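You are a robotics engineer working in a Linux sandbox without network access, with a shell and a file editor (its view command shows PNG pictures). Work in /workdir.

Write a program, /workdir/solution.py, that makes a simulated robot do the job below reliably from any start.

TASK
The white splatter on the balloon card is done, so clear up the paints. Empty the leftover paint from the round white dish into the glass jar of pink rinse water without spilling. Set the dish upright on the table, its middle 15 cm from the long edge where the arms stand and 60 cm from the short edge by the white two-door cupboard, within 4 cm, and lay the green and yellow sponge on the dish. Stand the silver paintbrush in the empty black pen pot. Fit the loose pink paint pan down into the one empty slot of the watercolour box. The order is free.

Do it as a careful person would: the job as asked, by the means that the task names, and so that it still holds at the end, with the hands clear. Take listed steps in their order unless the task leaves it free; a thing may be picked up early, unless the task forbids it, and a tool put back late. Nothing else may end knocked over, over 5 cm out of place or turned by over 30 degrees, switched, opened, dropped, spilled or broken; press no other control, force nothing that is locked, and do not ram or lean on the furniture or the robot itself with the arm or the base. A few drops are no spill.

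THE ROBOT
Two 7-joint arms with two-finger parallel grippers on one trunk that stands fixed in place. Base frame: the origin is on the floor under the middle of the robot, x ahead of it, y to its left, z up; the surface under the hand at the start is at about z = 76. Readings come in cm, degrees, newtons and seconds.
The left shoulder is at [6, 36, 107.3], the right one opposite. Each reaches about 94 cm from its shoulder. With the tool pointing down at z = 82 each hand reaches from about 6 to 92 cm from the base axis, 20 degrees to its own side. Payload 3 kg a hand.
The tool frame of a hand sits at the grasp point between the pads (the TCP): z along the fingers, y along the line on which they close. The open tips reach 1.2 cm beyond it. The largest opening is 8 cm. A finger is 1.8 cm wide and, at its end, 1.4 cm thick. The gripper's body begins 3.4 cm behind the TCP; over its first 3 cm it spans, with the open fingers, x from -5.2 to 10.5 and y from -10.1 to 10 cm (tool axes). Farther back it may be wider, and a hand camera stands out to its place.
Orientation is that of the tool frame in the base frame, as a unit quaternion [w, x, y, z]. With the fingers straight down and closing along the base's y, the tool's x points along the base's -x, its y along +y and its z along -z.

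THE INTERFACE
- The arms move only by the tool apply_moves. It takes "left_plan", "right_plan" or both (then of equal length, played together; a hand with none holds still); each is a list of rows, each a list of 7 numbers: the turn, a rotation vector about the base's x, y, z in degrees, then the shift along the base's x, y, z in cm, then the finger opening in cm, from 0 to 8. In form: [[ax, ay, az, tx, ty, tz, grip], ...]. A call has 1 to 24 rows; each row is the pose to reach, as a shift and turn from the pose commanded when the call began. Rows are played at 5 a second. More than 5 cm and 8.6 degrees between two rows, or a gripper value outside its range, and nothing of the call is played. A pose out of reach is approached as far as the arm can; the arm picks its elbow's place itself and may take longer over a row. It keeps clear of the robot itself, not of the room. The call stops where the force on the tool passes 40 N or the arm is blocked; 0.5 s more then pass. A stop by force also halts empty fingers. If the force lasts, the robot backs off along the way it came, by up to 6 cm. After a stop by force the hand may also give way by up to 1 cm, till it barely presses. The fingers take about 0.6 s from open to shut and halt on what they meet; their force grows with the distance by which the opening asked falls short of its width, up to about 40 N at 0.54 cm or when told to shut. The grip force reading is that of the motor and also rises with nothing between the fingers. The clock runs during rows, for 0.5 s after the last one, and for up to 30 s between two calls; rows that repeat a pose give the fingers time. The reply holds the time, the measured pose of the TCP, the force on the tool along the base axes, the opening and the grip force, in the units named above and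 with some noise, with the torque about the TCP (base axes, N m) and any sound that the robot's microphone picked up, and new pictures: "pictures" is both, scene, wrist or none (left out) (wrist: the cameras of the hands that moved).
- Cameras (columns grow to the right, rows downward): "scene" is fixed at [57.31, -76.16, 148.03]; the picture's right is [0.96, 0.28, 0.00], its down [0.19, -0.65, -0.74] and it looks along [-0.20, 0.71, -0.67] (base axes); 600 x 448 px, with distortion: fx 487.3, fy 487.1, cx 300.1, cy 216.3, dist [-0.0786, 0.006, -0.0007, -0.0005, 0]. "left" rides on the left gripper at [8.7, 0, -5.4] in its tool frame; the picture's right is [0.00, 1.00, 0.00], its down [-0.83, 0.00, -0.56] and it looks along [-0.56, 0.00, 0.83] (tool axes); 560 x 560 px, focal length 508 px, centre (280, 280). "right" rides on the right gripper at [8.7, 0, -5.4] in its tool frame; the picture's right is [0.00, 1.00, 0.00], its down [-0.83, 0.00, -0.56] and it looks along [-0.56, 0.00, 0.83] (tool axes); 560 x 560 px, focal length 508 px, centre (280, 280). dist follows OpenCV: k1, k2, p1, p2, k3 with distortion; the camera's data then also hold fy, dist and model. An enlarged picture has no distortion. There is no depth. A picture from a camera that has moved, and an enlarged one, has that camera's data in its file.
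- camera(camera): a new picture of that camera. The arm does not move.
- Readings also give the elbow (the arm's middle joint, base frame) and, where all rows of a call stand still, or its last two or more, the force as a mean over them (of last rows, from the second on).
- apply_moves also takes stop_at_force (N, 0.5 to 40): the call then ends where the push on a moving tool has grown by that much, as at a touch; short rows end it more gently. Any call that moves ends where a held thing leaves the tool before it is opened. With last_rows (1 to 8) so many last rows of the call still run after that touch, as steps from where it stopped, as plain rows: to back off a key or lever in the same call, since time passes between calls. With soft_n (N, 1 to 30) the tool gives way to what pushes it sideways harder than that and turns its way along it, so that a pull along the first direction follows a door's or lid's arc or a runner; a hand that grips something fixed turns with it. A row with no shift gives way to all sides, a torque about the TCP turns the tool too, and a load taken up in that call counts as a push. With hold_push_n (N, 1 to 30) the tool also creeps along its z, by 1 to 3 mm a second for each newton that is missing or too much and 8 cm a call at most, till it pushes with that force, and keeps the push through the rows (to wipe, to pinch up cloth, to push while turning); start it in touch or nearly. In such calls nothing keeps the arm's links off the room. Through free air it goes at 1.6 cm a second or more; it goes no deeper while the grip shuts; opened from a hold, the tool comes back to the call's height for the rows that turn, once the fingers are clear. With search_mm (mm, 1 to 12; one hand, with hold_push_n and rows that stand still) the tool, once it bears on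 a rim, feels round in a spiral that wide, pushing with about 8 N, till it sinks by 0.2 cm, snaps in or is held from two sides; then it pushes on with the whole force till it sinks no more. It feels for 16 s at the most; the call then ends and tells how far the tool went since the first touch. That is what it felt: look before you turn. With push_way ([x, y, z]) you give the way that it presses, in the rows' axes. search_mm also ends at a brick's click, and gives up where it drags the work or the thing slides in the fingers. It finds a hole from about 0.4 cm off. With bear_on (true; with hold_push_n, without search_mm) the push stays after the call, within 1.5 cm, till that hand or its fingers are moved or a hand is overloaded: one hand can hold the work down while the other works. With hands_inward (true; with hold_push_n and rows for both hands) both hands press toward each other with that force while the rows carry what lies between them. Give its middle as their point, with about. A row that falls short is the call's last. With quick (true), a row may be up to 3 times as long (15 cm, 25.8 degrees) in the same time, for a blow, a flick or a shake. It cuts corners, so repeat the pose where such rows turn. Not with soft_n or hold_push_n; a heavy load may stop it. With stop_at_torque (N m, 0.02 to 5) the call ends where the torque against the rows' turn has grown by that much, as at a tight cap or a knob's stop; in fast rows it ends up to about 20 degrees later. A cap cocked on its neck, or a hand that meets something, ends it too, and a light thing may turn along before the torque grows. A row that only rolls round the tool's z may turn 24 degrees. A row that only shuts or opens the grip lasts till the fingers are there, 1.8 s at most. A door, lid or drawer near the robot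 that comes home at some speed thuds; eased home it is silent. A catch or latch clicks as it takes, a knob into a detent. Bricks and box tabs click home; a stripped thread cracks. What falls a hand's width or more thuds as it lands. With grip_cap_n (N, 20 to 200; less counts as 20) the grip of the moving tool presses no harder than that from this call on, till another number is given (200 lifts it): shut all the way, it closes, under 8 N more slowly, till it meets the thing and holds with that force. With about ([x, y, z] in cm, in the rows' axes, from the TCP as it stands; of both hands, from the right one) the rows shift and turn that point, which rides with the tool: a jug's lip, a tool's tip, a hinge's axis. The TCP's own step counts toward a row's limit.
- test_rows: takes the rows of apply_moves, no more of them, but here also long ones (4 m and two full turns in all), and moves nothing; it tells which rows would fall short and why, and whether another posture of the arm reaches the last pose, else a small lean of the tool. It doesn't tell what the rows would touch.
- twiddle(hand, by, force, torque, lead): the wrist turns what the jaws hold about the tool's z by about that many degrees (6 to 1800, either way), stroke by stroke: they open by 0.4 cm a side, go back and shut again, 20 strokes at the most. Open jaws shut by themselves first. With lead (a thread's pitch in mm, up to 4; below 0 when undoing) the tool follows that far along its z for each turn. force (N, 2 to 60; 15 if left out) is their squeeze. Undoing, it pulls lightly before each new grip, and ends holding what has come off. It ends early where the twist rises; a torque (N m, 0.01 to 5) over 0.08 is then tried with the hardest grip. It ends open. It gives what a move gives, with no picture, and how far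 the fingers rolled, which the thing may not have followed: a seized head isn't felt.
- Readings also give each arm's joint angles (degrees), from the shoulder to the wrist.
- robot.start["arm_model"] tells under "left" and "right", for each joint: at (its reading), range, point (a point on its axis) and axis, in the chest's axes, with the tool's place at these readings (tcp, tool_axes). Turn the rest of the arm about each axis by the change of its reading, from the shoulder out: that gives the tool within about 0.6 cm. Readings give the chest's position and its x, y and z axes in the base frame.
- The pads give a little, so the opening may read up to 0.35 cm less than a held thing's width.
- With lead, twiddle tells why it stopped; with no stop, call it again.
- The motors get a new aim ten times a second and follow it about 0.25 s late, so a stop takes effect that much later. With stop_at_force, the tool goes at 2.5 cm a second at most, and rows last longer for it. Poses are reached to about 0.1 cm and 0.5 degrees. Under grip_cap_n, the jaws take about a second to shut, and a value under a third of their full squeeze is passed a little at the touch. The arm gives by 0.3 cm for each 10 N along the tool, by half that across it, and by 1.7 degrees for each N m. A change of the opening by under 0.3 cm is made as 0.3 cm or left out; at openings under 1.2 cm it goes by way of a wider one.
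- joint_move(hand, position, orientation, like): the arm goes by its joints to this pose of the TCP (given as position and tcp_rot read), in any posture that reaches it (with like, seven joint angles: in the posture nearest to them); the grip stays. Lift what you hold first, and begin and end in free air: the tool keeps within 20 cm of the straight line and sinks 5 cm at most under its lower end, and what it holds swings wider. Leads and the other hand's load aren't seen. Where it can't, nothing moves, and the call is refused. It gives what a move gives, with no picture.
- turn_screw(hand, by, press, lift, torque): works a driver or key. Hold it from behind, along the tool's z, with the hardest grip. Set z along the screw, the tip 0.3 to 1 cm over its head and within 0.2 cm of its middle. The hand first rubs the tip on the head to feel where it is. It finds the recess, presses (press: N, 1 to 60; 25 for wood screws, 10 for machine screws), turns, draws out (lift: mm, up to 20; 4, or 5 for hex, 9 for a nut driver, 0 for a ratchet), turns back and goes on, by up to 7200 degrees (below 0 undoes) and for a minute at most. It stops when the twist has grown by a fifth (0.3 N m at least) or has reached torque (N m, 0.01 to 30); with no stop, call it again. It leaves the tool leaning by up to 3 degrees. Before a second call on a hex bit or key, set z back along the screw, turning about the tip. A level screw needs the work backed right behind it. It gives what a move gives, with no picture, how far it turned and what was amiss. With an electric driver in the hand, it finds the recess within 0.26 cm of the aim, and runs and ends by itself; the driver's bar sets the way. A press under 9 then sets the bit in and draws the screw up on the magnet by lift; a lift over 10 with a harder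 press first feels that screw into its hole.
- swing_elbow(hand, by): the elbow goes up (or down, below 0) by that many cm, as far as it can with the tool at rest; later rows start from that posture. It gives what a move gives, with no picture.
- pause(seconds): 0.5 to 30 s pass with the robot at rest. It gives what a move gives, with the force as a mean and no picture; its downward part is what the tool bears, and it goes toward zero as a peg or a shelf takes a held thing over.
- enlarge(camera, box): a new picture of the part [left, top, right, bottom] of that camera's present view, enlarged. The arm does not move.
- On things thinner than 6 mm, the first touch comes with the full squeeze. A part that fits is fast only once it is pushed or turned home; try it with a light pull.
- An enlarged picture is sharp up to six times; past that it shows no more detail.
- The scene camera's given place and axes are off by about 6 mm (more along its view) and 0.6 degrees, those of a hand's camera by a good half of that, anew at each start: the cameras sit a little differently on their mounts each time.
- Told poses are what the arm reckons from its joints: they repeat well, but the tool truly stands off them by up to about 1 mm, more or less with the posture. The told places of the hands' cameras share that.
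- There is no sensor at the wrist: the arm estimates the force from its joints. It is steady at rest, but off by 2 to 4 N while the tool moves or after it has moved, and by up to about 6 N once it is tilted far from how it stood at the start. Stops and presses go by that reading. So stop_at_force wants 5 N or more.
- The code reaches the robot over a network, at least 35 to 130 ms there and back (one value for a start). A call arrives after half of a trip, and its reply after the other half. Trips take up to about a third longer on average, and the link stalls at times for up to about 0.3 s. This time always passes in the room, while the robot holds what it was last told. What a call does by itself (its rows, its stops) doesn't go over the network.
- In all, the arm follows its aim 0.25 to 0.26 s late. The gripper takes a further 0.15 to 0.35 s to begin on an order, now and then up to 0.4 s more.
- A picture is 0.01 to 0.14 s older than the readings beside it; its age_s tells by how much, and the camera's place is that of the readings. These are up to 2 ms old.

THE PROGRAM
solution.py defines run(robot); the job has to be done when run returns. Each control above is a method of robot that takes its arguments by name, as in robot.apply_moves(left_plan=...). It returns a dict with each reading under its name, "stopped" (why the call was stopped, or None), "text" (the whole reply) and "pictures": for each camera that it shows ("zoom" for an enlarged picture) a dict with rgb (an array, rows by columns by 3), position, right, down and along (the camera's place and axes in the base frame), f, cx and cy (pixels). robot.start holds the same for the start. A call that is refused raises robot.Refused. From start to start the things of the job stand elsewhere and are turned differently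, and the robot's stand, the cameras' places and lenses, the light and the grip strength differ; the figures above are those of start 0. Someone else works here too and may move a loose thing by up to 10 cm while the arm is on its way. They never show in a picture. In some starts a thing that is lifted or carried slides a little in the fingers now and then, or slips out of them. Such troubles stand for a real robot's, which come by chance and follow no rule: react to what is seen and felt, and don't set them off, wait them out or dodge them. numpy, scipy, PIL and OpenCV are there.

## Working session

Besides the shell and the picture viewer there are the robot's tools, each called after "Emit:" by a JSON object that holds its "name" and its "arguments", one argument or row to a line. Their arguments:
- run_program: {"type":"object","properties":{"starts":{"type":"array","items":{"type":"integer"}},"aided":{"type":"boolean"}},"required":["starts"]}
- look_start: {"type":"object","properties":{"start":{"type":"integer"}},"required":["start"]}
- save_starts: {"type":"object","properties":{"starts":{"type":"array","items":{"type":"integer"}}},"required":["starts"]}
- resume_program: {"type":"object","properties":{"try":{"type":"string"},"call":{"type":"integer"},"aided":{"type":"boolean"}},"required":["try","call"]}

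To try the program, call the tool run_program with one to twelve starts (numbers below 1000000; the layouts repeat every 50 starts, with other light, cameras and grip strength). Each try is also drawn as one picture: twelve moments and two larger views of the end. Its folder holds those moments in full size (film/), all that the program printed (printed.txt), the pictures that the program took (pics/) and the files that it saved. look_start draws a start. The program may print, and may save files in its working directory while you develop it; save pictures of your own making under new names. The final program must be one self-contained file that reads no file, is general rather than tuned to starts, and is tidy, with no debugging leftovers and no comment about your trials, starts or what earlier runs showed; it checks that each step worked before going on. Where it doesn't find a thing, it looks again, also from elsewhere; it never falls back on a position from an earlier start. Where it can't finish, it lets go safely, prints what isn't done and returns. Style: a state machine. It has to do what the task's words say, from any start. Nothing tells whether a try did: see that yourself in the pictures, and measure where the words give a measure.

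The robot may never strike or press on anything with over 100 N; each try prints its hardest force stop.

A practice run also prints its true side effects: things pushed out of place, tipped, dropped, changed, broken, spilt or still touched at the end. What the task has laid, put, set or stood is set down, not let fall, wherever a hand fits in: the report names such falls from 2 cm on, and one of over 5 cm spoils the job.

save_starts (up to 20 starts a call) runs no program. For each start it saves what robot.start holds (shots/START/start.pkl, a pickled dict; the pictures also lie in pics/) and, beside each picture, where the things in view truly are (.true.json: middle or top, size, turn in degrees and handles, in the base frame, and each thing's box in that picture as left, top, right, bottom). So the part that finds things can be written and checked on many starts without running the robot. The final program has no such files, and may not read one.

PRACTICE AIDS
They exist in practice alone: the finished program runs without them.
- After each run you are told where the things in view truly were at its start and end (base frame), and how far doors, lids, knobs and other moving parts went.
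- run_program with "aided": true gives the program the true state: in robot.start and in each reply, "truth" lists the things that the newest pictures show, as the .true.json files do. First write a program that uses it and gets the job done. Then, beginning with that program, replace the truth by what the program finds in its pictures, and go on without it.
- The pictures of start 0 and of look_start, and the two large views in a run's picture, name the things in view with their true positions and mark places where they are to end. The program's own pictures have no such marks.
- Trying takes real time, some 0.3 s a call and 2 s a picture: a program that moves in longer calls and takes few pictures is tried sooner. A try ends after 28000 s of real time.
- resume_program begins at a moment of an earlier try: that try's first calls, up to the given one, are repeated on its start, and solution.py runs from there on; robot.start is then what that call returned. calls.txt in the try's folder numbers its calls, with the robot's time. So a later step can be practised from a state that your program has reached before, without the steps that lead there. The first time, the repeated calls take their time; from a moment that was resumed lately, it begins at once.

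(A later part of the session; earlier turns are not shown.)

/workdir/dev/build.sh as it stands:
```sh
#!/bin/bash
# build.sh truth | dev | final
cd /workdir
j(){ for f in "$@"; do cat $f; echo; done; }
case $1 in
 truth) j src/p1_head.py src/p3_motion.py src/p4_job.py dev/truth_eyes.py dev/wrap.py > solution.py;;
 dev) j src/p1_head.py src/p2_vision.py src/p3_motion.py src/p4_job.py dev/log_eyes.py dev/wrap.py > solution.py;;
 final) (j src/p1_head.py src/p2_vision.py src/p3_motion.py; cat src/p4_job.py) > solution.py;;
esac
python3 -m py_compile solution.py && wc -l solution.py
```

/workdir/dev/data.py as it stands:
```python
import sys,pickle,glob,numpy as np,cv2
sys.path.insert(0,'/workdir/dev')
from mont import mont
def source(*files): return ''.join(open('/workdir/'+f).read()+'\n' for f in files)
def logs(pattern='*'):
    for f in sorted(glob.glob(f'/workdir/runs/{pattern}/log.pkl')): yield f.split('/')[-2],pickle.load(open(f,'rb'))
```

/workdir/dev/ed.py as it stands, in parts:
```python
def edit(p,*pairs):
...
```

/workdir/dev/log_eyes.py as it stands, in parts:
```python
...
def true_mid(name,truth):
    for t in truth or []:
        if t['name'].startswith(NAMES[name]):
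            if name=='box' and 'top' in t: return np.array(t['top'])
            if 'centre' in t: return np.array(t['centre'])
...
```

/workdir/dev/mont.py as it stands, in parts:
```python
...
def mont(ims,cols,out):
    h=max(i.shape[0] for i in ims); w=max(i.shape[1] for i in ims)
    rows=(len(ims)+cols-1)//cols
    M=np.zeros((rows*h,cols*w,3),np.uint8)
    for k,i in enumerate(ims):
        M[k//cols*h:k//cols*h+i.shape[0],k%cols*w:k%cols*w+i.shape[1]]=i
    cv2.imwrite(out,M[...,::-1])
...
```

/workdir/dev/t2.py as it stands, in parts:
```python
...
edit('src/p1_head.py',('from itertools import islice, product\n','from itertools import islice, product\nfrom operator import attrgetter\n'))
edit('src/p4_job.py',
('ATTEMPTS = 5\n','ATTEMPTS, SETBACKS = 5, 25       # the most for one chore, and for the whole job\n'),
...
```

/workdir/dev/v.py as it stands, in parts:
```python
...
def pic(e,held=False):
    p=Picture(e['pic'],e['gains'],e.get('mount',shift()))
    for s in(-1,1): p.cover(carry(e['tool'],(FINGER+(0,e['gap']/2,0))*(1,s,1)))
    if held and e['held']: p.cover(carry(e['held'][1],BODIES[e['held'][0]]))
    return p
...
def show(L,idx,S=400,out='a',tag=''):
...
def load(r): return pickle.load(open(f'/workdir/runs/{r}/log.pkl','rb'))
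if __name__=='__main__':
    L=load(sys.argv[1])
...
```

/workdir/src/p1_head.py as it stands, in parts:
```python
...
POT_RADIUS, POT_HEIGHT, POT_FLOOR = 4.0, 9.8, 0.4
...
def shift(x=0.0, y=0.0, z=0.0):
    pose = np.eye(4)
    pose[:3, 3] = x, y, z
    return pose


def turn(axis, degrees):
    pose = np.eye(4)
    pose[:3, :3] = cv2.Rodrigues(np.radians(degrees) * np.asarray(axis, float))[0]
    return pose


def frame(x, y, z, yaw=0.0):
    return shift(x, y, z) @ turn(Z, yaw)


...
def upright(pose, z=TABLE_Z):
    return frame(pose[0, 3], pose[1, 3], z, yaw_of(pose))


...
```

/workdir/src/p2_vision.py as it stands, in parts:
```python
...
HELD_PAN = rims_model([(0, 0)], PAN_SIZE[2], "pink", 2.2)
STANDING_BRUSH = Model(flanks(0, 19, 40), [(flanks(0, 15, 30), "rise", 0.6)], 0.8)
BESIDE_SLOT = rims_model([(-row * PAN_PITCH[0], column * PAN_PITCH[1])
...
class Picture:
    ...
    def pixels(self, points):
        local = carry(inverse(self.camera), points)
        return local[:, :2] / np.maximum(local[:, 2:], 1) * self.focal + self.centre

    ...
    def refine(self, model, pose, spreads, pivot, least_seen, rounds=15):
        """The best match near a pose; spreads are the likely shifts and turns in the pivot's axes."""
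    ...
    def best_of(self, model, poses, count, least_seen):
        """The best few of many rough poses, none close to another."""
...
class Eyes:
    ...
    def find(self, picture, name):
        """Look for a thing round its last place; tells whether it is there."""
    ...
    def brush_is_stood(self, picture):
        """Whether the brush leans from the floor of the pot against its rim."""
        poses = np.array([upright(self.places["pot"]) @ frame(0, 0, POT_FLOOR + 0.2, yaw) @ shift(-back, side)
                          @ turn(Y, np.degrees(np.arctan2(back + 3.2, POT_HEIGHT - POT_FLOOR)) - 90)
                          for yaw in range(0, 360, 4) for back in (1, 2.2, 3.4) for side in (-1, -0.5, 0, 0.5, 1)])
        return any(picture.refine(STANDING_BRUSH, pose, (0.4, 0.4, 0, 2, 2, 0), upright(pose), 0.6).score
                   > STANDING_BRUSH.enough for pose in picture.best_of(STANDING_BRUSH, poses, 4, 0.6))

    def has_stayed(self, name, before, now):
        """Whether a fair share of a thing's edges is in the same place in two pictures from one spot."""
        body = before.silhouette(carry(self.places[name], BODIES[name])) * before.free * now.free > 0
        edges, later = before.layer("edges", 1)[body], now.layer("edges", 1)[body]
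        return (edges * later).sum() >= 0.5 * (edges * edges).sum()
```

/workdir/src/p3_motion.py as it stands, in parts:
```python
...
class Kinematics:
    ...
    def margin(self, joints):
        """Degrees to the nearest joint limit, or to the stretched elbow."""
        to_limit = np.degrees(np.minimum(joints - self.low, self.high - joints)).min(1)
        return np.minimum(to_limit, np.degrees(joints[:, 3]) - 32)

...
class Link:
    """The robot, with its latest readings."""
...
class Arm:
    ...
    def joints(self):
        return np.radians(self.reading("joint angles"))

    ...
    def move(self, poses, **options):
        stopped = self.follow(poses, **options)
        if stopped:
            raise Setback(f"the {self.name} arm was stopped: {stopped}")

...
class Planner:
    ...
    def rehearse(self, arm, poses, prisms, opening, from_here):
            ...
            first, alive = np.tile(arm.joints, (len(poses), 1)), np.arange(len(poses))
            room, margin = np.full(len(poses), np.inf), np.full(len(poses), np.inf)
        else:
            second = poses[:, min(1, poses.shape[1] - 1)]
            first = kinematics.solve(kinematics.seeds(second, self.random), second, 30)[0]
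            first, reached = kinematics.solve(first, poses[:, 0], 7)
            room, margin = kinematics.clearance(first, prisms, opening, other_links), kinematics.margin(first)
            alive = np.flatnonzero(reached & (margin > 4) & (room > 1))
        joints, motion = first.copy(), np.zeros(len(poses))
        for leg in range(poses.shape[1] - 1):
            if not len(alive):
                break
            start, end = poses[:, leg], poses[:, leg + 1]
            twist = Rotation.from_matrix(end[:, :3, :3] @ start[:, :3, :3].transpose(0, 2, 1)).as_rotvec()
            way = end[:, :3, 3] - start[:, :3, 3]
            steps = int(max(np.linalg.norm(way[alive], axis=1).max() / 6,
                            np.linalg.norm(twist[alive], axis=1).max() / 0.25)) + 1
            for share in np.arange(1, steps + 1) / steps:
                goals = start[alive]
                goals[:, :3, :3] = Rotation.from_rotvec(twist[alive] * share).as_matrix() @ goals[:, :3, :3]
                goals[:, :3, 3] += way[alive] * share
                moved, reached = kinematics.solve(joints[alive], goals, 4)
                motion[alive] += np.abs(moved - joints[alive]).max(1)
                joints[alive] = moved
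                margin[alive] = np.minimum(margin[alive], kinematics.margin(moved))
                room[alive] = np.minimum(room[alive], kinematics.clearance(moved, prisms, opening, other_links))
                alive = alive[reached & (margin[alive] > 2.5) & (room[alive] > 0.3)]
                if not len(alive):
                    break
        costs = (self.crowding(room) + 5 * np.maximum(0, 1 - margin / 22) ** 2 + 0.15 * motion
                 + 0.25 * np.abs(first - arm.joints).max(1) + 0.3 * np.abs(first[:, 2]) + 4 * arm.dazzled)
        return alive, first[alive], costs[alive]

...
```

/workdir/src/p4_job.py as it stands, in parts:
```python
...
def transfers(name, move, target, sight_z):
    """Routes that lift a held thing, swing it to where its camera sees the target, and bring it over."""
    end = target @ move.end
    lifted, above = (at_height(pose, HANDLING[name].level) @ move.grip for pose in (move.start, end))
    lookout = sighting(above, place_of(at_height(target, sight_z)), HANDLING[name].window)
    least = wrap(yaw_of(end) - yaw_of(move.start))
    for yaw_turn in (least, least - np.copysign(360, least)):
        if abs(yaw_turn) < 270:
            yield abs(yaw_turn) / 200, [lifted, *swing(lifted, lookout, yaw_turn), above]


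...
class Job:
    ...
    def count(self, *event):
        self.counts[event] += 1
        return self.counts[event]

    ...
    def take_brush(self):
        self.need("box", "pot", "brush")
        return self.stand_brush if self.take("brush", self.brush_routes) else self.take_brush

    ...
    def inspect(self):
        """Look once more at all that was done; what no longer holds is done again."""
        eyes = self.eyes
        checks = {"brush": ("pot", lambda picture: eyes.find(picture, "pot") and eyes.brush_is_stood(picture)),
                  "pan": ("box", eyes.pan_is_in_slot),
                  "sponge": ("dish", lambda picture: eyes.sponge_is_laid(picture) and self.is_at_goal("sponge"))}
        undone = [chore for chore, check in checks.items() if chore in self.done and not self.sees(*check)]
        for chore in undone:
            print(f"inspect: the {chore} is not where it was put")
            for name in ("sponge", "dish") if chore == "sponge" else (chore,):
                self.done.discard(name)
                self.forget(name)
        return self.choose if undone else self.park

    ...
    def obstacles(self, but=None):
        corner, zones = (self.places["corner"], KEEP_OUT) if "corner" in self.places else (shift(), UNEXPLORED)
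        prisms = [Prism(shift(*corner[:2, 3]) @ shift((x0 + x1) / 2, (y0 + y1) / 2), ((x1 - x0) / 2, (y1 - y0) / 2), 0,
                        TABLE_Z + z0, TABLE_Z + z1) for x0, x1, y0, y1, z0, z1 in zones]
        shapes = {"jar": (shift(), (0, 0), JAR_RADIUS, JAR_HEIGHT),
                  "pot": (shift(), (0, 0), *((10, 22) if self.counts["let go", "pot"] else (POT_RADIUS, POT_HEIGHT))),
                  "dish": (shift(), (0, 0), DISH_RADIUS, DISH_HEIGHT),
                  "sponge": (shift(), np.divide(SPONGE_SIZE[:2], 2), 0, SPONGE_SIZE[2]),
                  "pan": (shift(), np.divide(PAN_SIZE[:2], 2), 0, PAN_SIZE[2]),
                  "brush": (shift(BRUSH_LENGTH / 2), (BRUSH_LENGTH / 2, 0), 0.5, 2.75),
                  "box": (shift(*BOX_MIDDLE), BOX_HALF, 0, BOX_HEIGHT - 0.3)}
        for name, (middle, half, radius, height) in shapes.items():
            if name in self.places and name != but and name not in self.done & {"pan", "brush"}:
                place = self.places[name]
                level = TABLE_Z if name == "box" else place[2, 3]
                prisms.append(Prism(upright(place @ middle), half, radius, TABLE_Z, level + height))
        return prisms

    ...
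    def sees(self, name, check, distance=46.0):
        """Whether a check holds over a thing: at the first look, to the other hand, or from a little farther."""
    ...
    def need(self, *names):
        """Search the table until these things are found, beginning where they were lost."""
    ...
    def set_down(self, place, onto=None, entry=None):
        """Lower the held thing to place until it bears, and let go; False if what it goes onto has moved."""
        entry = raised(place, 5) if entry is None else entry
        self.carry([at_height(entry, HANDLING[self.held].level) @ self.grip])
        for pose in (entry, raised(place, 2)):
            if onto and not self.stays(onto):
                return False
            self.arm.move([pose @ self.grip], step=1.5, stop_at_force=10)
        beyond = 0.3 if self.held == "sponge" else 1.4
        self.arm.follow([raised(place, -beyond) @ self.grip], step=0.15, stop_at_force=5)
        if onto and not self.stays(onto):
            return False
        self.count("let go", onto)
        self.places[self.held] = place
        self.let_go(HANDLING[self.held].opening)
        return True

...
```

View /workdir/runs/032_start173/film.png

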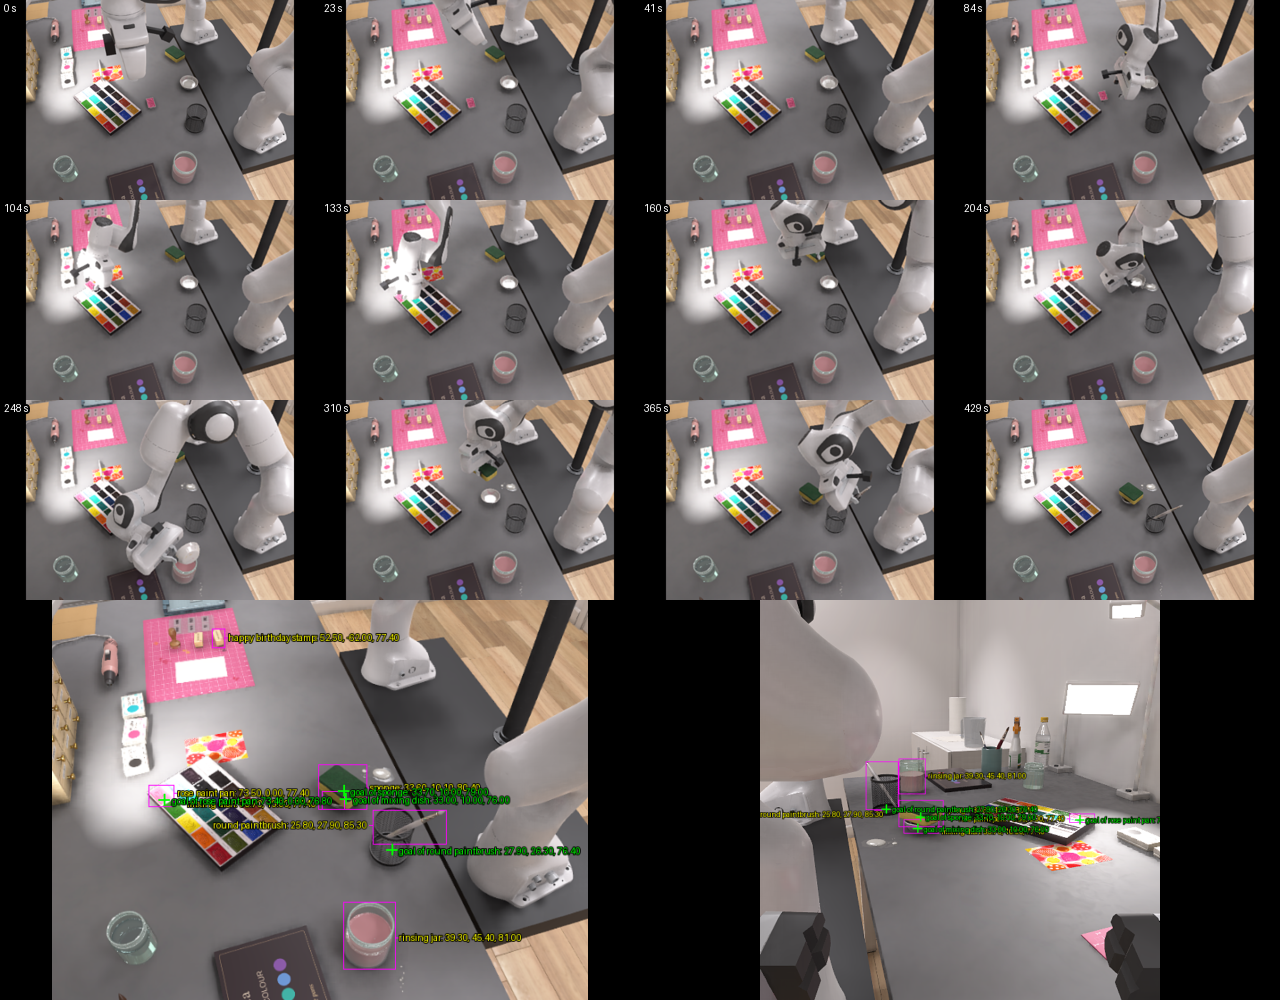

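```bash
cd /workdir; grep -l "left the tool\|slipped\|not in the fingers" runs/*/printed.txt | while read f; do echo "$f: $(grep -o '@[0-9]*:[a-z_]* *stop @[0-9]* apply_moves stopped in row [0-9]* ([a-z]* hand): the held\|[a-z]*: the [a-z]* has slipped\|[a-z]*: the [a-z]* is not in the fingers\|^[a-z]*: the [a-z]* arm was stopped: stopped in row [0-9]* ([a-z]* hand): the held' $f | cut -c1-70 | tr '\n' '|')"; done; ls runs | wc -l; cd dev; python3 - <<'E'
from v import *
a=load('032_start173'); b=load('032_start166')
print([(i,e['call'],e['mode']) for i,e in enumerate(b) if 80<e['call']<115])
ims=show(a,[22,23,24,25,27,30,37],400,None,'173 ')+show(b,[i for i,e in enumerate(b) if 84<e['call']<108],400,None,'166 ')
im=cv2.imread(sorted(glob.glob('/workdir/runs/032_start173/film/*'))[-1]); print(im.shape, sorted(glob.glob('/workdir/runs/032_start173/film/*')))
mont(ims,4,'/workdir/view/a.png')
for L in (a,b):
  for e in L:
    if e['mode'] in('find_held','overview','look_at') and 80<e['call']<126: print(e['call'],e['mode'],true_mid('dish',e['truth']),e['gap'])
E
```

```text
runs/013_start0/printed.txt: 
runs/013_start1/printed.txt: pour: the left arm was stopped: stopped in row 7 (left hand): the held|
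runs/013_start2/printed.txt: 
runs/014_start1/printed.txt: 
runs/018_start11/printed.txt: @75:take_pan    stop @88 apply_moves stopped in row 6 (right hand): th|pan: the right arm was stopped: stopped in row 6 (right hand): the hel|back: the pan has slipped|back: the pan has slipped|brush: the brush has slipped|
runs/018_start3/printed.txt: @38:fit_pan    stop @40 apply_moves stopped in row 5 (left hand): the |pan: the left arm was stopped: stopped in row 5 (left hand): the held|@94:recover    stop @97 apply_moves stopped in row 10 (right hand): th|
runs/018_start9/printed.txt: @121:recover    stop @124 apply_moves stopped in row 19 (left hand): t|@195:fit_pan    stop @197 apply_moves stopped in row 9 (left hand): th|pan: the left arm was stopped: stopped in row 9 (left hand): the held|
runs/020_start0/printed.txt: @68:recover    stop @73 apply_moves stopped in row 12 (right hand): th|back: the pan has slipped|@160:fit_pan    stop @163 apply_moves stopped in row 6 (right hand): t|pan: the right arm was stopped: stopped in row 6 (right hand): the hel|
runs/020_start1/printed.txt: @40:fit_pan    stop @42 apply_moves stopped in row 4 (left hand): the |pan: the left arm was stopped: stopped in row 4 (left hand): the held|@130:take_sponge    stop @138 apply_moves stopped in row 4 (left hand)|
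runs/020_start8/printed.txt: brush: the brush has slipped|
runs/021_start0/printed.txt: @116:take_sponge    stop @124 apply_moves stopped in row 2 (left hand)|
runs/021_start19/printed.txt: @27:take_pan    stop @45 apply_moves stopped in row 7 (left hand): the|pan: the left arm was stopped: stopped in row 7 (left hand): the held|
runs/022_start21/printed.txt: @113:take_sponge    stop @121 apply_moves stopped in row 4 (left hand)|
runs/023_start51/printed.txt: @75:pour    stop @77 apply_moves stopped in row 7 (left hand): the hel|pour: the left arm was stopped: stopped in row 7 (left hand): the held|
runs/023_start54/printed.txt: @111:take_sponge    stop @119 apply_moves stopped in row 4 (left hand)|
runs/025_start74/printed.txt: 
runs/026_start101/printed.txt: @174:take_sponge    stop @187 apply_moves stopped in row 2 (left hand)|
runs/026_start103/printed.txt: @150:take_sponge    stop @158 apply_moves stopped in row 2 (left hand)|brush: the brush has slipped|brush: the brush has slipped|brush: the brush has slipped|brush: the brush has slipped|
runs/027_start111/printed.txt: pan: the right arm was stopped: stopped in row 11 (right hand): the he|
runs/027_start114/printed.txt: pan: the left arm was stopped: stopped in row 7 (left hand): the held|
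runs/029_start103/printed.txt: 
runs/030_start119/printed.txt: @128:take_sponge    stop @136 apply_moves stopped in row 3 (left hand)|
runs/030_start128/printed.txt: @137:take_sponge    stop @145 apply_moves stopped in row 2 (left hand)|
runs/031_start116/printed.txt: @45:fit_pan    stop @47 apply_moves stopped in row 15 (right hand): th|pan: the right arm was stopped: stopped in row 15 (right hand): the he|
runs/031_start156/printed.txt: @155:take_sponge    stop @163 apply_moves stopped in row 2 (left hand)|
runs/031_start159/printed.txt: @139:take_sponge    stop @155 apply_moves stopped in row 2 (left hand)|
runs/031_start162/printed.txt: @134:take_sponge    stop @150 apply_moves stopped in row 4 (left hand)|
runs/032_start165/printed.txt: @143:take_sponge    stop @152 apply_moves stopped in row 2 (left hand)|
runs/032_start166/printed.txt: @87:pour    stop @89 apply_moves stopped in row 8 (right hand): the he|pour: the right arm was stopped: stopped in row 8 (right hand): the he|
runs/032_start173/printed.txt: @102:pour    stop @104 apply_moves stopped in row 11 (left hand): the |pour: the left arm was stopped: stopped in row 11 (left hand): the hel|
145
[(20, 82, 'look_at'), (21, 87, 'find_held'), (22, 98, 'overview'), (23, 104, 'look_at'), (24, 106, 'look_at'), (25, 111, 'find_held')]
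(400, 640, 3) ['/workdir/runs/032_start173/film/00_0s.png', '/workdir/runs/032_start173/film/01_23s.png', '/workdir/runs/032_start173/film/02_41s.png', '/workdir/runs/032_start173/film/03_84s.png', '/workdir/runs/032_start173/film/04_104s.png', '/workdir/runs/032_start173/film/05_133s.png', '/workdir/runs/032_start173/film/06_160s.png', '/workdir/runs/032_start173/film/07_204s.png', '/workdir/runs/032_start173/film/08_248s.png', '/workdir/runs/032_start173/film/09_310s.png', '/workdir/runs/032_start173/film/10_365s.png', '/workdir/runs/032_start173/film/11_429s.png']
95 look_at [22.7  3.9 77.4] 2.62
97 look_at [22.7  3.9 77.4] 2.62
102 find_held [22.9  3.9 80.2] 0.41
112 overview [27.9  0.9 77.4] 7.99
117 look_at [27.9  0.9 77.4] 2.62
119 look_at [27.9  0.9 77.4] 2.62
124 find_held [28.1  1.  80.1] 0.27
82 look_at [29.  -9.3 77.4] 2.64
87 find_held [29.2 -9.3 80.1] 0.35
98 overview [32.6 -8.8 77.4] 8.0
104 look_at [32.6 -8.8 77.4] 2.58
106 look_at [32.6 -8.8 77.4] 2.58
111 find_held [32.7 -8.9 80.2] 0.35
117 find_held [33.  34.4 91.2] 0.35
119 look_at [33.  34.4 91.2] 0.35
```

View /workdir/view/a.png

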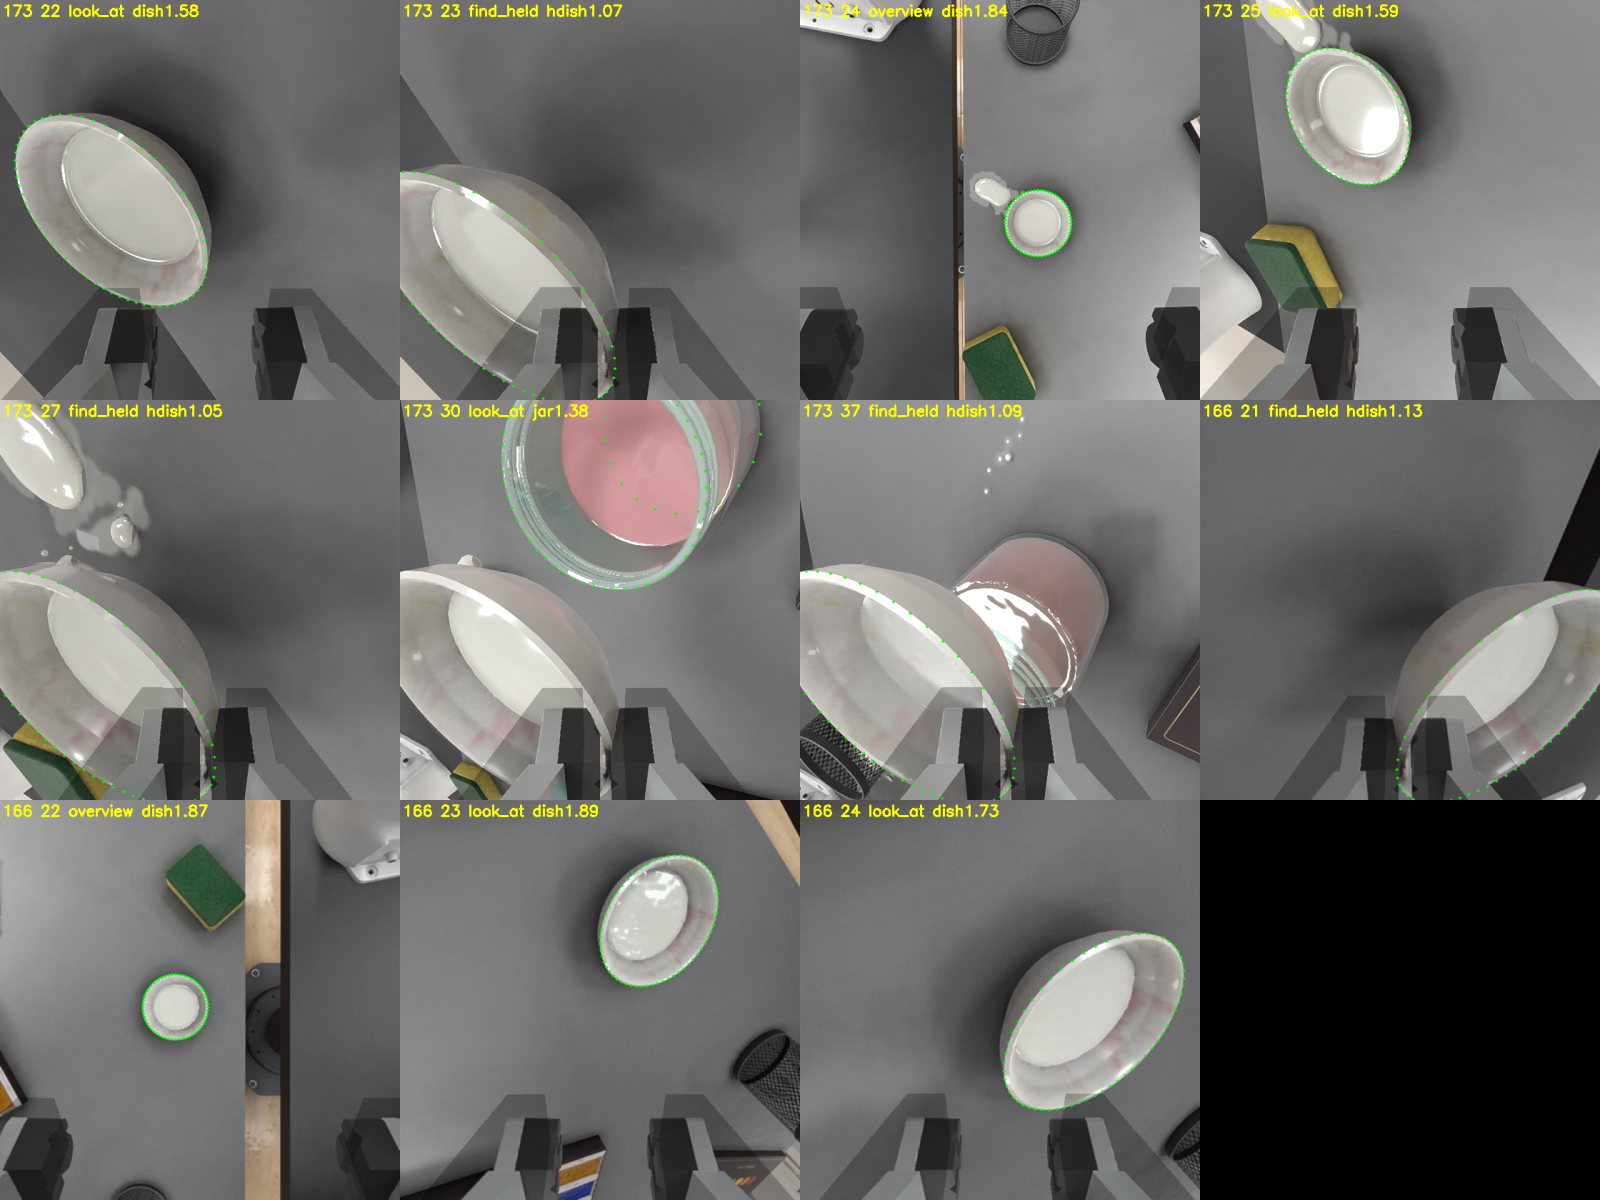

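```bash
cd /workdir/dev; python3 - <<'E'
from v import *
L=load('032_start165')
idx=[i for i,e in enumerate(L) if 186<e['call']<215]
for i in idx:
    e=L[i]; print(i,e['call'],e['mode'],e['arm'],np.degrees(e['joints']).round(0),e['tool'][:3,3],e['tool'][:3,2],true_mid('pot',e['truth']),true_mid('brush',e['truth']),e['places']['pot'][:3,3])
show(L,idx[1:]+[63],400)
s=pickle.load(open(sorted(glob.glob('/workdir/shots/*/start.pkl'))[0],'rb')); print(s['arm_model']['right']['range'])
E
```

```text
48 187 look_at right [ 26.  36. -13. 107.  -2.  40. 107.] [ 67.43 -22.42  81.95] [ 0.   -0.16 -0.99] None [ 67.5 -25.2  77.7] [69.57 19.95 76.  ]
49 195 watch left [-98.  25.  -1. 117.  36. 132.  21.] [ 13.87  70.58 102.33] [ 0.56 -0.81  0.15] [69.6 20.1 80.9] [ 63.4  10.  100.6] [69.57 19.95 76.  ]
50 196 look_at right [20. 31. 15. 92. 50. 50. 81.] [ 63.24  10.75 102.03] [-0.13  0.72 -0.68] [69.6 20.1 80.9] [ 63.4  10.  100.6] [69.57 19.95 76.  ]
51 198 watch left [-98.  25.  -1. 117.  36. 132.  21.] [ 13.86  70.59 102.33] [ 0.56 -0.81  0.15] [69.6 20.1 80.9] [ 68.4  25.  100.5] [69.44 20.03 76.  ]
[[-164.0, 164.0], [-99.0, 99.0], [-164.0, 164.0], [6.0, 174.0], [-164.0, 164.0], [-33.0, 179.0], [-209.0, 119.0]]
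```

View /workdir/view/a.png

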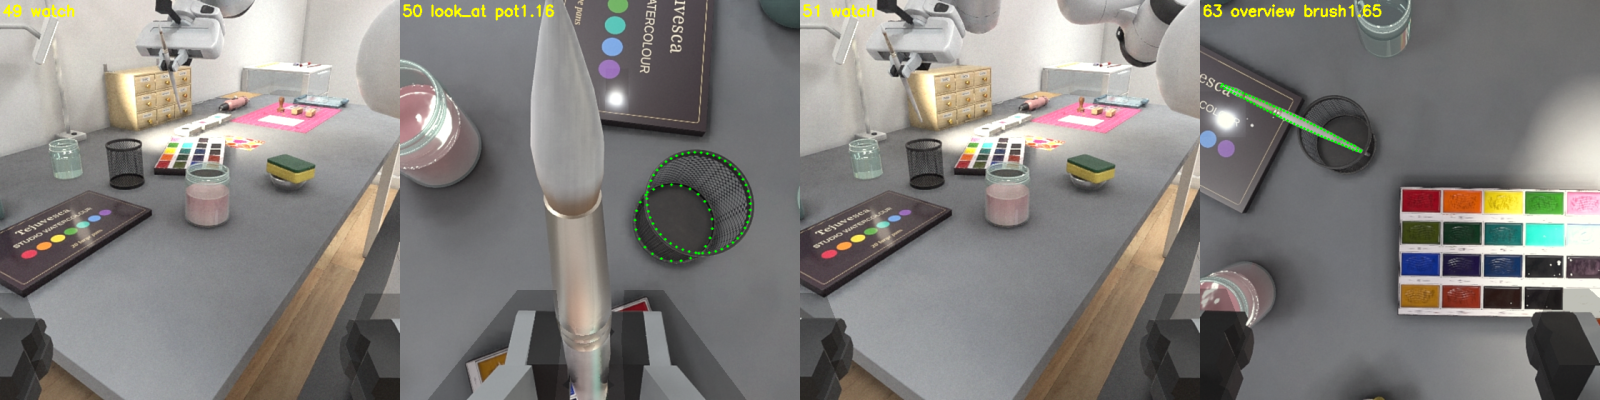

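```bash
cd /workdir; (cat src/p1_head.py src/p2_vision.py src/p3_motion.py; cat <<'E'

def run(robot):
    r=robot.start
    print(r['text'][:900])
    link=Link(robot)
    import pickle
    r=robot.pause(seconds=0.5); print(r['text'][:1200])
    rows=[[0,0,0,0,0,-1.3*k,0] for k in (1,2,3,4,4)]
    t=robot.test_rows(right_plan=rows); print(t['text'][:600])
E
) > solution.py
```

```text
(no output)
```

Emit:
{"name": "resume_program", "arguments": {
  "try": "032_start165",
  "call": 199
}}

```text
start 165: the program ran to its end; ended at 334 s after 2 calls; force stops 0; side effects: round brush is still touched; picture: runs/033_start165/film.png
truly, at the start (base frame, cm): rose paint pan middle [54.1, -35.4, 76.6], turned 16.0 degrees; slot of the rose pan in the watercolour box top [78.6, -10.0, 76.8], turned -60.0 degrees; mixing dish middle [39.2, -18.3, 77.4], turned -34.0 degrees; rinsing jar middle [44.6, 23.5, 81.0], turned -111.0 degrees; craft table top [67.0, -25.0, 76.0], turned -90.0 degrees; round paintbrush middle [67.6, -25.1, 77.7], turned 90.0 degrees; pen pot top [69.6, 20.1, 76.4], turned 143.0 degrees; sponge middle [40.4, -32.6, 77.6]; pen pot middle [69.6, 20.1, 80.9], turned 143.0 degrees; crimson paint pan middle [67.7, 9.1, 77.3], turned -60.0 degrees; olive paint pan middle [64.0, 7.0, 77.3], turned -60.0 degrees; orange paint pan middle [70.4, 4.3, 77.3], turned -60.0 degrees; pine paint pan middle [66.7, 2.2, 77.4], turned -60.0 degrees; cobalt paint pan middle [60.4, 4.9, 77.3], turned -60.0 degrees; violet paint pan middle [63.1, 0.1, 77.4], turned -60.0 degrees; lemon paint pan middle [73.1, -0.5, 77.4], turned -60.0 degrees
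truly, at the end (base frame, cm): rose paint pan middle [78.4, -10.0, 77.4], turned 119.0 degrees; slot of the rose pan in the watercolour box top [78.4, -10.0, 76.8], turned -61.0 degrees; mixing dish middle [37.8, -0.3, 77.4], turned -57.0 degrees; craft table top [67.0, -25.0, 76.0], turned -90.0 degrees; round paintbrush middle [68.4, 25.0, 100.5], turned 101.0 degrees; pen pot top [69.6, 20.1, 76.4], turned 143.0 degrees; sponge middle [37.7, -0.3, 80.4]; pen pot middle [69.6, 20.1, 80.9], turned 143.0 degrees; clean water jar middle [85.0, 25.0, 80.2], turned -90.0 degrees; large wash brush middle [81.2, 46.6, 86.3], turned -74.0 degrees; crimson paint pan middle [67.6, 9.1, 77.3], turned -61.0 degrees; watercolour box lid middle [62.0, 43.5, 76.7], turned -87.0 degrees; olive paint pan middle [64.0, 7.0, 77.3], turned -61.0 degrees; fine detail brush middle [78.7, 50.8, 84.8], turned 107.0 degrees; orange paint pan middle [70.3, 4.4, 77.3], turned -61.0 degrees; cobalt paint pan middle [60.3, 4.9, 77.3], turned -61.0 degrees
truly, parts that move: water mister trigger turns from 0 (shut) to 20 (open) degrees: -0 at the start, -0 to -0 on the way, -0 at the end; heat tool switch slides from 0 (shut) to 10 (open) mm: 0 at the start, 0 to 0 on the way, 0 at the end
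clock: 332.9
left_position: [13.86, 70.59, 102.34]
left_tcp_rot: [0.351, 0.578, -0.304, 0.672]
left_wrist_force: [-0.2, -5.1, 1.3]
left_torque: [-0.01, -0.35, 0.5]
left_finger_gap: 7.99
left_grasp_force: 0.1
left_joint angles: [-97.5, 25.1, -0.6, 116.7, 36.3, 131.6, 21.3]
left_elbow: [3.19, 56.72, 132.42]
right_position: [68.23, 25.7, 101.99]
right_tcp_rot: [-0.306, 0.591, 0.701, 0.256]
right_wrist_force: [1.9, 1.1, 1.0]
right_torque: [-0.44, 0.38, 0.42]
right_finger_gap: 0.96
right_grasp_force: 22.3
right_joint angles: [28.5, 73.9, 38.5, 25.3, 6.2, 62.8, 111.8]
right_elbow: [31.81, -16.21, 109.91]
right hand out of reach, approached as far as the arm can: row 1 (row 1: the arm is stretched; short by 1.3 cm and 0.0 degrees)
right joints allow a turn about the tool's z of: [10.0, -330.0]
chest position: [-0.01, 0.0, 107.3]
chest axes: [[1.0, 0.0, 0.0], [0.0, 1.0, 0.0], [0.0, 0.0, 1.0]]
clock: 334.0
left_position: [13.86, 70.59, 102.34]
left_tcp_rot: [0.351, 0.578, -0.304, 0.672]
left_wrist_force: [-0.1, -5.0, 1.4]
left_mean force: [-0.26, -5.04, 1.36]
left_torque: [0.0, -0.34, 0.51]
left_finger_gap: 7.99
left_grasp_force: 0.0
left_joint angles: [-97.5, 25.1, -0.6, 116.7, 36.3, 131.6, 21.3]
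left_elbow: [3.19, 56.72, 132.42]
right_position: [68.23, 25.7, 101.99]
right_tcp_rot: [-0.306, 0.591, 0.701, 0.256]
right_wrist_force: [1.7, 1.0, 1.1]
right_mean force: [1.87, 1.05, 0.98]
right_torque: [-0.45, 0.37, 0.41]
right_finger_gap: 0.96
right_grasp_force: 22.0
right_joint angles: [28.5, 73.9, 38.5, 25.3, 6.2, 62.8, 111.9]
right_elbow: [31.81, -16.21, 109.91]
chest position: [-0.01, 0.0, 107.3]
chest axes: [[1.0, 0.0, 0.0], [0.0, 1.0, 0.0], [0.0, 0.0, 1.0]]
every row is in reach
```

```bash
cd /workdir/dev; python3 - <<'E'
from v import *
from collections import defaultdict
R=defaultdict(list)
for r,L in logs('03[0-2]*'):
    for e in L:
        if e['mode']!='watch': R[e['mode'],(e['held'] or [e['name']])[0]].append((round(np.degrees(e['joints'][3])),r[1:].replace('_start','s')))
for k,v in R.items(): print(k,len(v),sorted(v)[:7])
E
```

```text
('calibrate', None) 72 [(114, '30s124'), (114, '30s129'), (114, '31s156'), (114, '31s157'), (114, '32s163'), (115, '31s116'), (116, '30s118')]
('overview', 'corner') 156 [(99, '31s27'), (99, '31s27'), (99, '31s27'), (99, '31s27'), (99, '31s27'), (99, '31s27'), (100, '31s27')]
('overview', None) 179 [(55, '30s129'), (55, '31s154'), (56, '30s128'), (79, '30s119'), (79, '30s121'), (79, '30s122'), (79, '30s123')]
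('overview', 'brush') 113 [(52, '32s165'), (53, '32s165'), (58, '32s165'), (58, '32s165'), (59, '32s165'), (64, '30s120'), (72, '30s120')]
('look_at', 'pan') 171 [(26, '31s120'), (51, '31s156'), (58, '31s120'), (61, '30s127'), (61, '32s164'), (63, '31s155'), (64, '30s129')]
('find_held', 'pan') 146 [(26, '31s120'), (33, '31s120'), (51, '31s156'), (52, '31s156'), (61, '30s127'), (61, '32s164'), (62, '32s164')]
('press_pan', None) 14 [(75, '30s127'), (78, '30s119'), (78, '30s124'), (88, '30s123'), (89, '30s129'), (90, '30s118'), (96, '30s128')]
('look_at', 'dish') 112 [(67, '30s124'), (67, '32s167'), (80, '30s124'), (84, '32s165'), (86, '32s167'), (91, '32s165'), (99, '30s125')]
('find_held', 'dish') 146 [(75, '30s128'), (85, '30s124'), (87, '32s170'), (91, '32s167'), (94, '32s165'), (96, '32s167'), (102, '30s129')]
('overview', 'dish') 40 [(81, '30s128'), (86, '31s162'), (87, '32s27'), (92, '31s159'), (99, '32s170'), (101, '32s166'), (102, '31s155')]
('look_at', 'sponge') 108 [(63, '32s165'), (65, '32s165'), (89, '30s124'), (89, '30s124'), (90, '30s129'), (91, '30s129'), (94, '30s121')]
('sponge_is_held', 'sponge') 72 [(64, '32s165'), (90, '30s124'), (90, '30s129'), (93, '30s121'), (94, '32s171'), (104, '31s116'), (104, '32s166')]
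('lay_sponge', 'sponge') 36 [(125, '30s128'), (132, '32s170'), (133, '30s120'), (133, '31s120'), (136, '31s157'), (139, '30s129'), (139, '32s165')]
('look_at', 'brush') 110 [(48, '31s120'), (49, '31s158'), (56, '31s120'), (58, '31s158'), (66, '30s127'), (66, '31s27'), (66, '32s164')]
('stand_brush', None) 35 [(80, '31s158'), (83, '32s164'), (86, '32s27'), (89, '31s157'), (95, '31s154'), (97, '30s124'), (98, '30s128')]
('overview', 'pot') 38 [(63, '30s128'), (67, '31s157'), (75, '31s154'), (83, '30s126'), (88, '30s122'), (88, '31s27'), (88, '32s172')]
('overview', 'sponge') 40 [(61, '30s127'), (66, '32s168'), (67, '30s118'), (73, '31s162'), (74, '32s173'), (75, '30s126'), (75, '31s160')]
('overview', 'pan') 47 [(64, '30s120'), (64, '30s120'), (79, '30s120'), (79, '30s120'), (84, '30s120'), (84, '30s120'), (84, '30s120')]
('look_at', None) 23 [(65, '31s156'), (68, '31s120'), (75, '32s164'), (78, '31s155'), (78, '32s169'), (88, '31s154'), (88, '31s159')]
('check_pan', None) 23 [(64, '31s156'), (66, '31s120'), (75, '32s164'), (77, '31s155'), (77, '32s169'), (84, '31s154'), (87, '31s159')]
('overview', 'jar') 2 [(107, '31s27'), (114, '31s27')]
('overview', 'box') 3 [(79, '31s27'), (112, '31s27'), (117, '31s27')]
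```

```bash
cd /workdir/dev; export OMP_NUM_THREADS=1 OPENBLAS_NUM_THREADS=1; cat > e.py <<'E'
from ed import edit
edit('src/p3_motion.py',
('np.degrees(joints[:, 3]) - 32)','np.degrees(joints[:, 3]) - 46)'),
('"""Degrees to the nearest joint limit, or to the stretched elbow."""','"""Degrees to the nearest joint limit, or to an elbow that leaves only a centimetre of reach."""'),
('''        joints, motion = first.copy(), np.zeros(len(poses))
''','''        joints, motion = first.copy(), np.zeros(len(poses))
        least_margin = np.minimum(2.5, kinematics.margin(first) - 1.5)
'''),
('(margin[alive] > 2.5)','(margin > least_margin)[alive]'))
edit('src/p4_job.py',
('''    end = target @ move.end
    lifted, above''','''    end = target @ shift(*-move.end[:2, 3]) @ move.end
    lifted, above'''),
('''        self.need("box", "pot", "brush")
''','''        self.need("box", "pot")
        if "brush" in self.lost and self.sees("pot", self.eyes.pot_holds_brush):
            self.done.add("brush")
            return self.choose
        self.need("brush")
'''),
('''("pot", lambda picture: eyes.find(picture, "pot") and eyes.brush_is_stood(picture)),
                  "pan": ("box", eyes.pan_is_in_slot),''','''("pot", eyes.pot_holds_brush), "pan": ("box", eyes.pan_is_in_slot),'''),
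('''        shapes = {"jar"''','''        filled = "brush" in self.done or "brush" not in self.places
        shapes = {"jar"'''),
('if self.counts["let go", "pot"] else','if filled else'),
('''        self.count("let go", onto)
''',''))
edit('src/p2_vision.py',
('''    def has_stayed(self''','''    def pot_holds_brush(self, picture):
        return self.find(picture, "pot") and self.brush_is_stood(picture)

    def has_stayed(self'''))
E
python3 e.py; cat > stood.py <<'E'
from v import *
import multiprocessing as mp
def one(f):
    r=f.split('/')[-2]; L=pickle.load(open(f,'rb')); out=[]
    for i,e in enumerate(L):
        if e['mode'] not in('overview','stand_brush'): continue
        pot=true_mid('pot',e['truth']); b=true_mid('brush',e['truth'])
        if pot is None: continue
        p=pic(e); px=p.pixels(pot[None])[0]
        if abs(px-280).max()>190: continue
        inpot=b is not None and b[2]>82
        poses = np.array([frame(*pot[:2],76) @ frame(0, 0, POT_FLOOR + 0.2, yaw) @ shift(-back, side) @ turn(Y, np.degrees(np.arctan2(back + 3.2, POT_HEIGHT - POT_FLOOR)) - 90) for yaw in range(0, 360, 4) for back in (1, 2.2, 3.4) for side in (-1, -0.5, 0, 0.5, 1)])
        s=max(p.refine(STANDING_BRUSH, pose, (0.4, 0.4, 0, 2, 2, 0), upright(pose), 0.6).score for pose in p.best_of(STANDING_BRUSH, poses, 4, 0.6))
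        out.append((round(s,2),inpot,r[1:].replace('_start','s'),i))
    return out
if __name__=='__main__':
    with mp.Pool(2) as P: R=sum(P.map(one,sorted(glob.glob('/workdir/runs/0[23][0-9]*/log.pkl'))[-70:]),[])
    print('in',len([r for r in R if r[1]]),sorted(r for r in R if r[1])[:10]); print('out',len([r for r in R if not r[1]]),sorted((r for r in R if not r[1]),reverse=True)[:14])
E
time python3 stood.py
```

```text
in 150 [(0.83, np.True_, '29s151', 64), (1.05, np.True_, '26s105', 75), (1.1, np.True_, '30s121', 56), (1.11, np.True_, '25s71', 64), (1.12, np.True_, '31s159', 51), (1.13, np.True_, '26s101', 75), (1.14, np.True_, '24s68', 49), (1.14, np.True_, '25s70', 60), (1.14, np.True_, '30s118', 53), (1.15, np.True_, '29s150', 57)]
out 152 [(0.75, np.False_, '29s152', 3), (0.65, np.False_, '30s129', 4), (0.65, np.False_, '30s120', 61), (0.64, np.False_, '26s107', 72), (0.63, np.False_, '30s120', 51), (0.63, np.False_, '30s120', 25), (0.63, np.False_, '26s107', 25), (0.63, np.False_, '25s73', 2), (0.62, np.False_, '32s173', 3), (0.62, np.False_, '31s120', 45), (0.62, np.False_, '31s120', 3), (0.62, np.False_, '30s120', 96), (0.62, np.False_, '30s120', 57), (0.62, np.False_, '30s120', 3)]
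real	1m4.040s
user	1m48.376s
sys	0m5.583s
```

```bash
cd /workdir; sed -i 's/\[(flanks(0, 15, 30), "rise", 0.6)\], 0.8)/[(flanks(0, 15, 30), "rise", 0.6)], 0.88)/' src/p2_vision.py; grep -n "^STANDING_BRUSH" src/p2_vision.py; rm -rf runs/*/pics; bash dev/build.sh dev
```

```text
131:STANDING_BRUSH = Model(flanks(0, 19, 40), [(flanks(0, 15, 30), "rise", 0.6)], 0.88)
1784 solution.py
```

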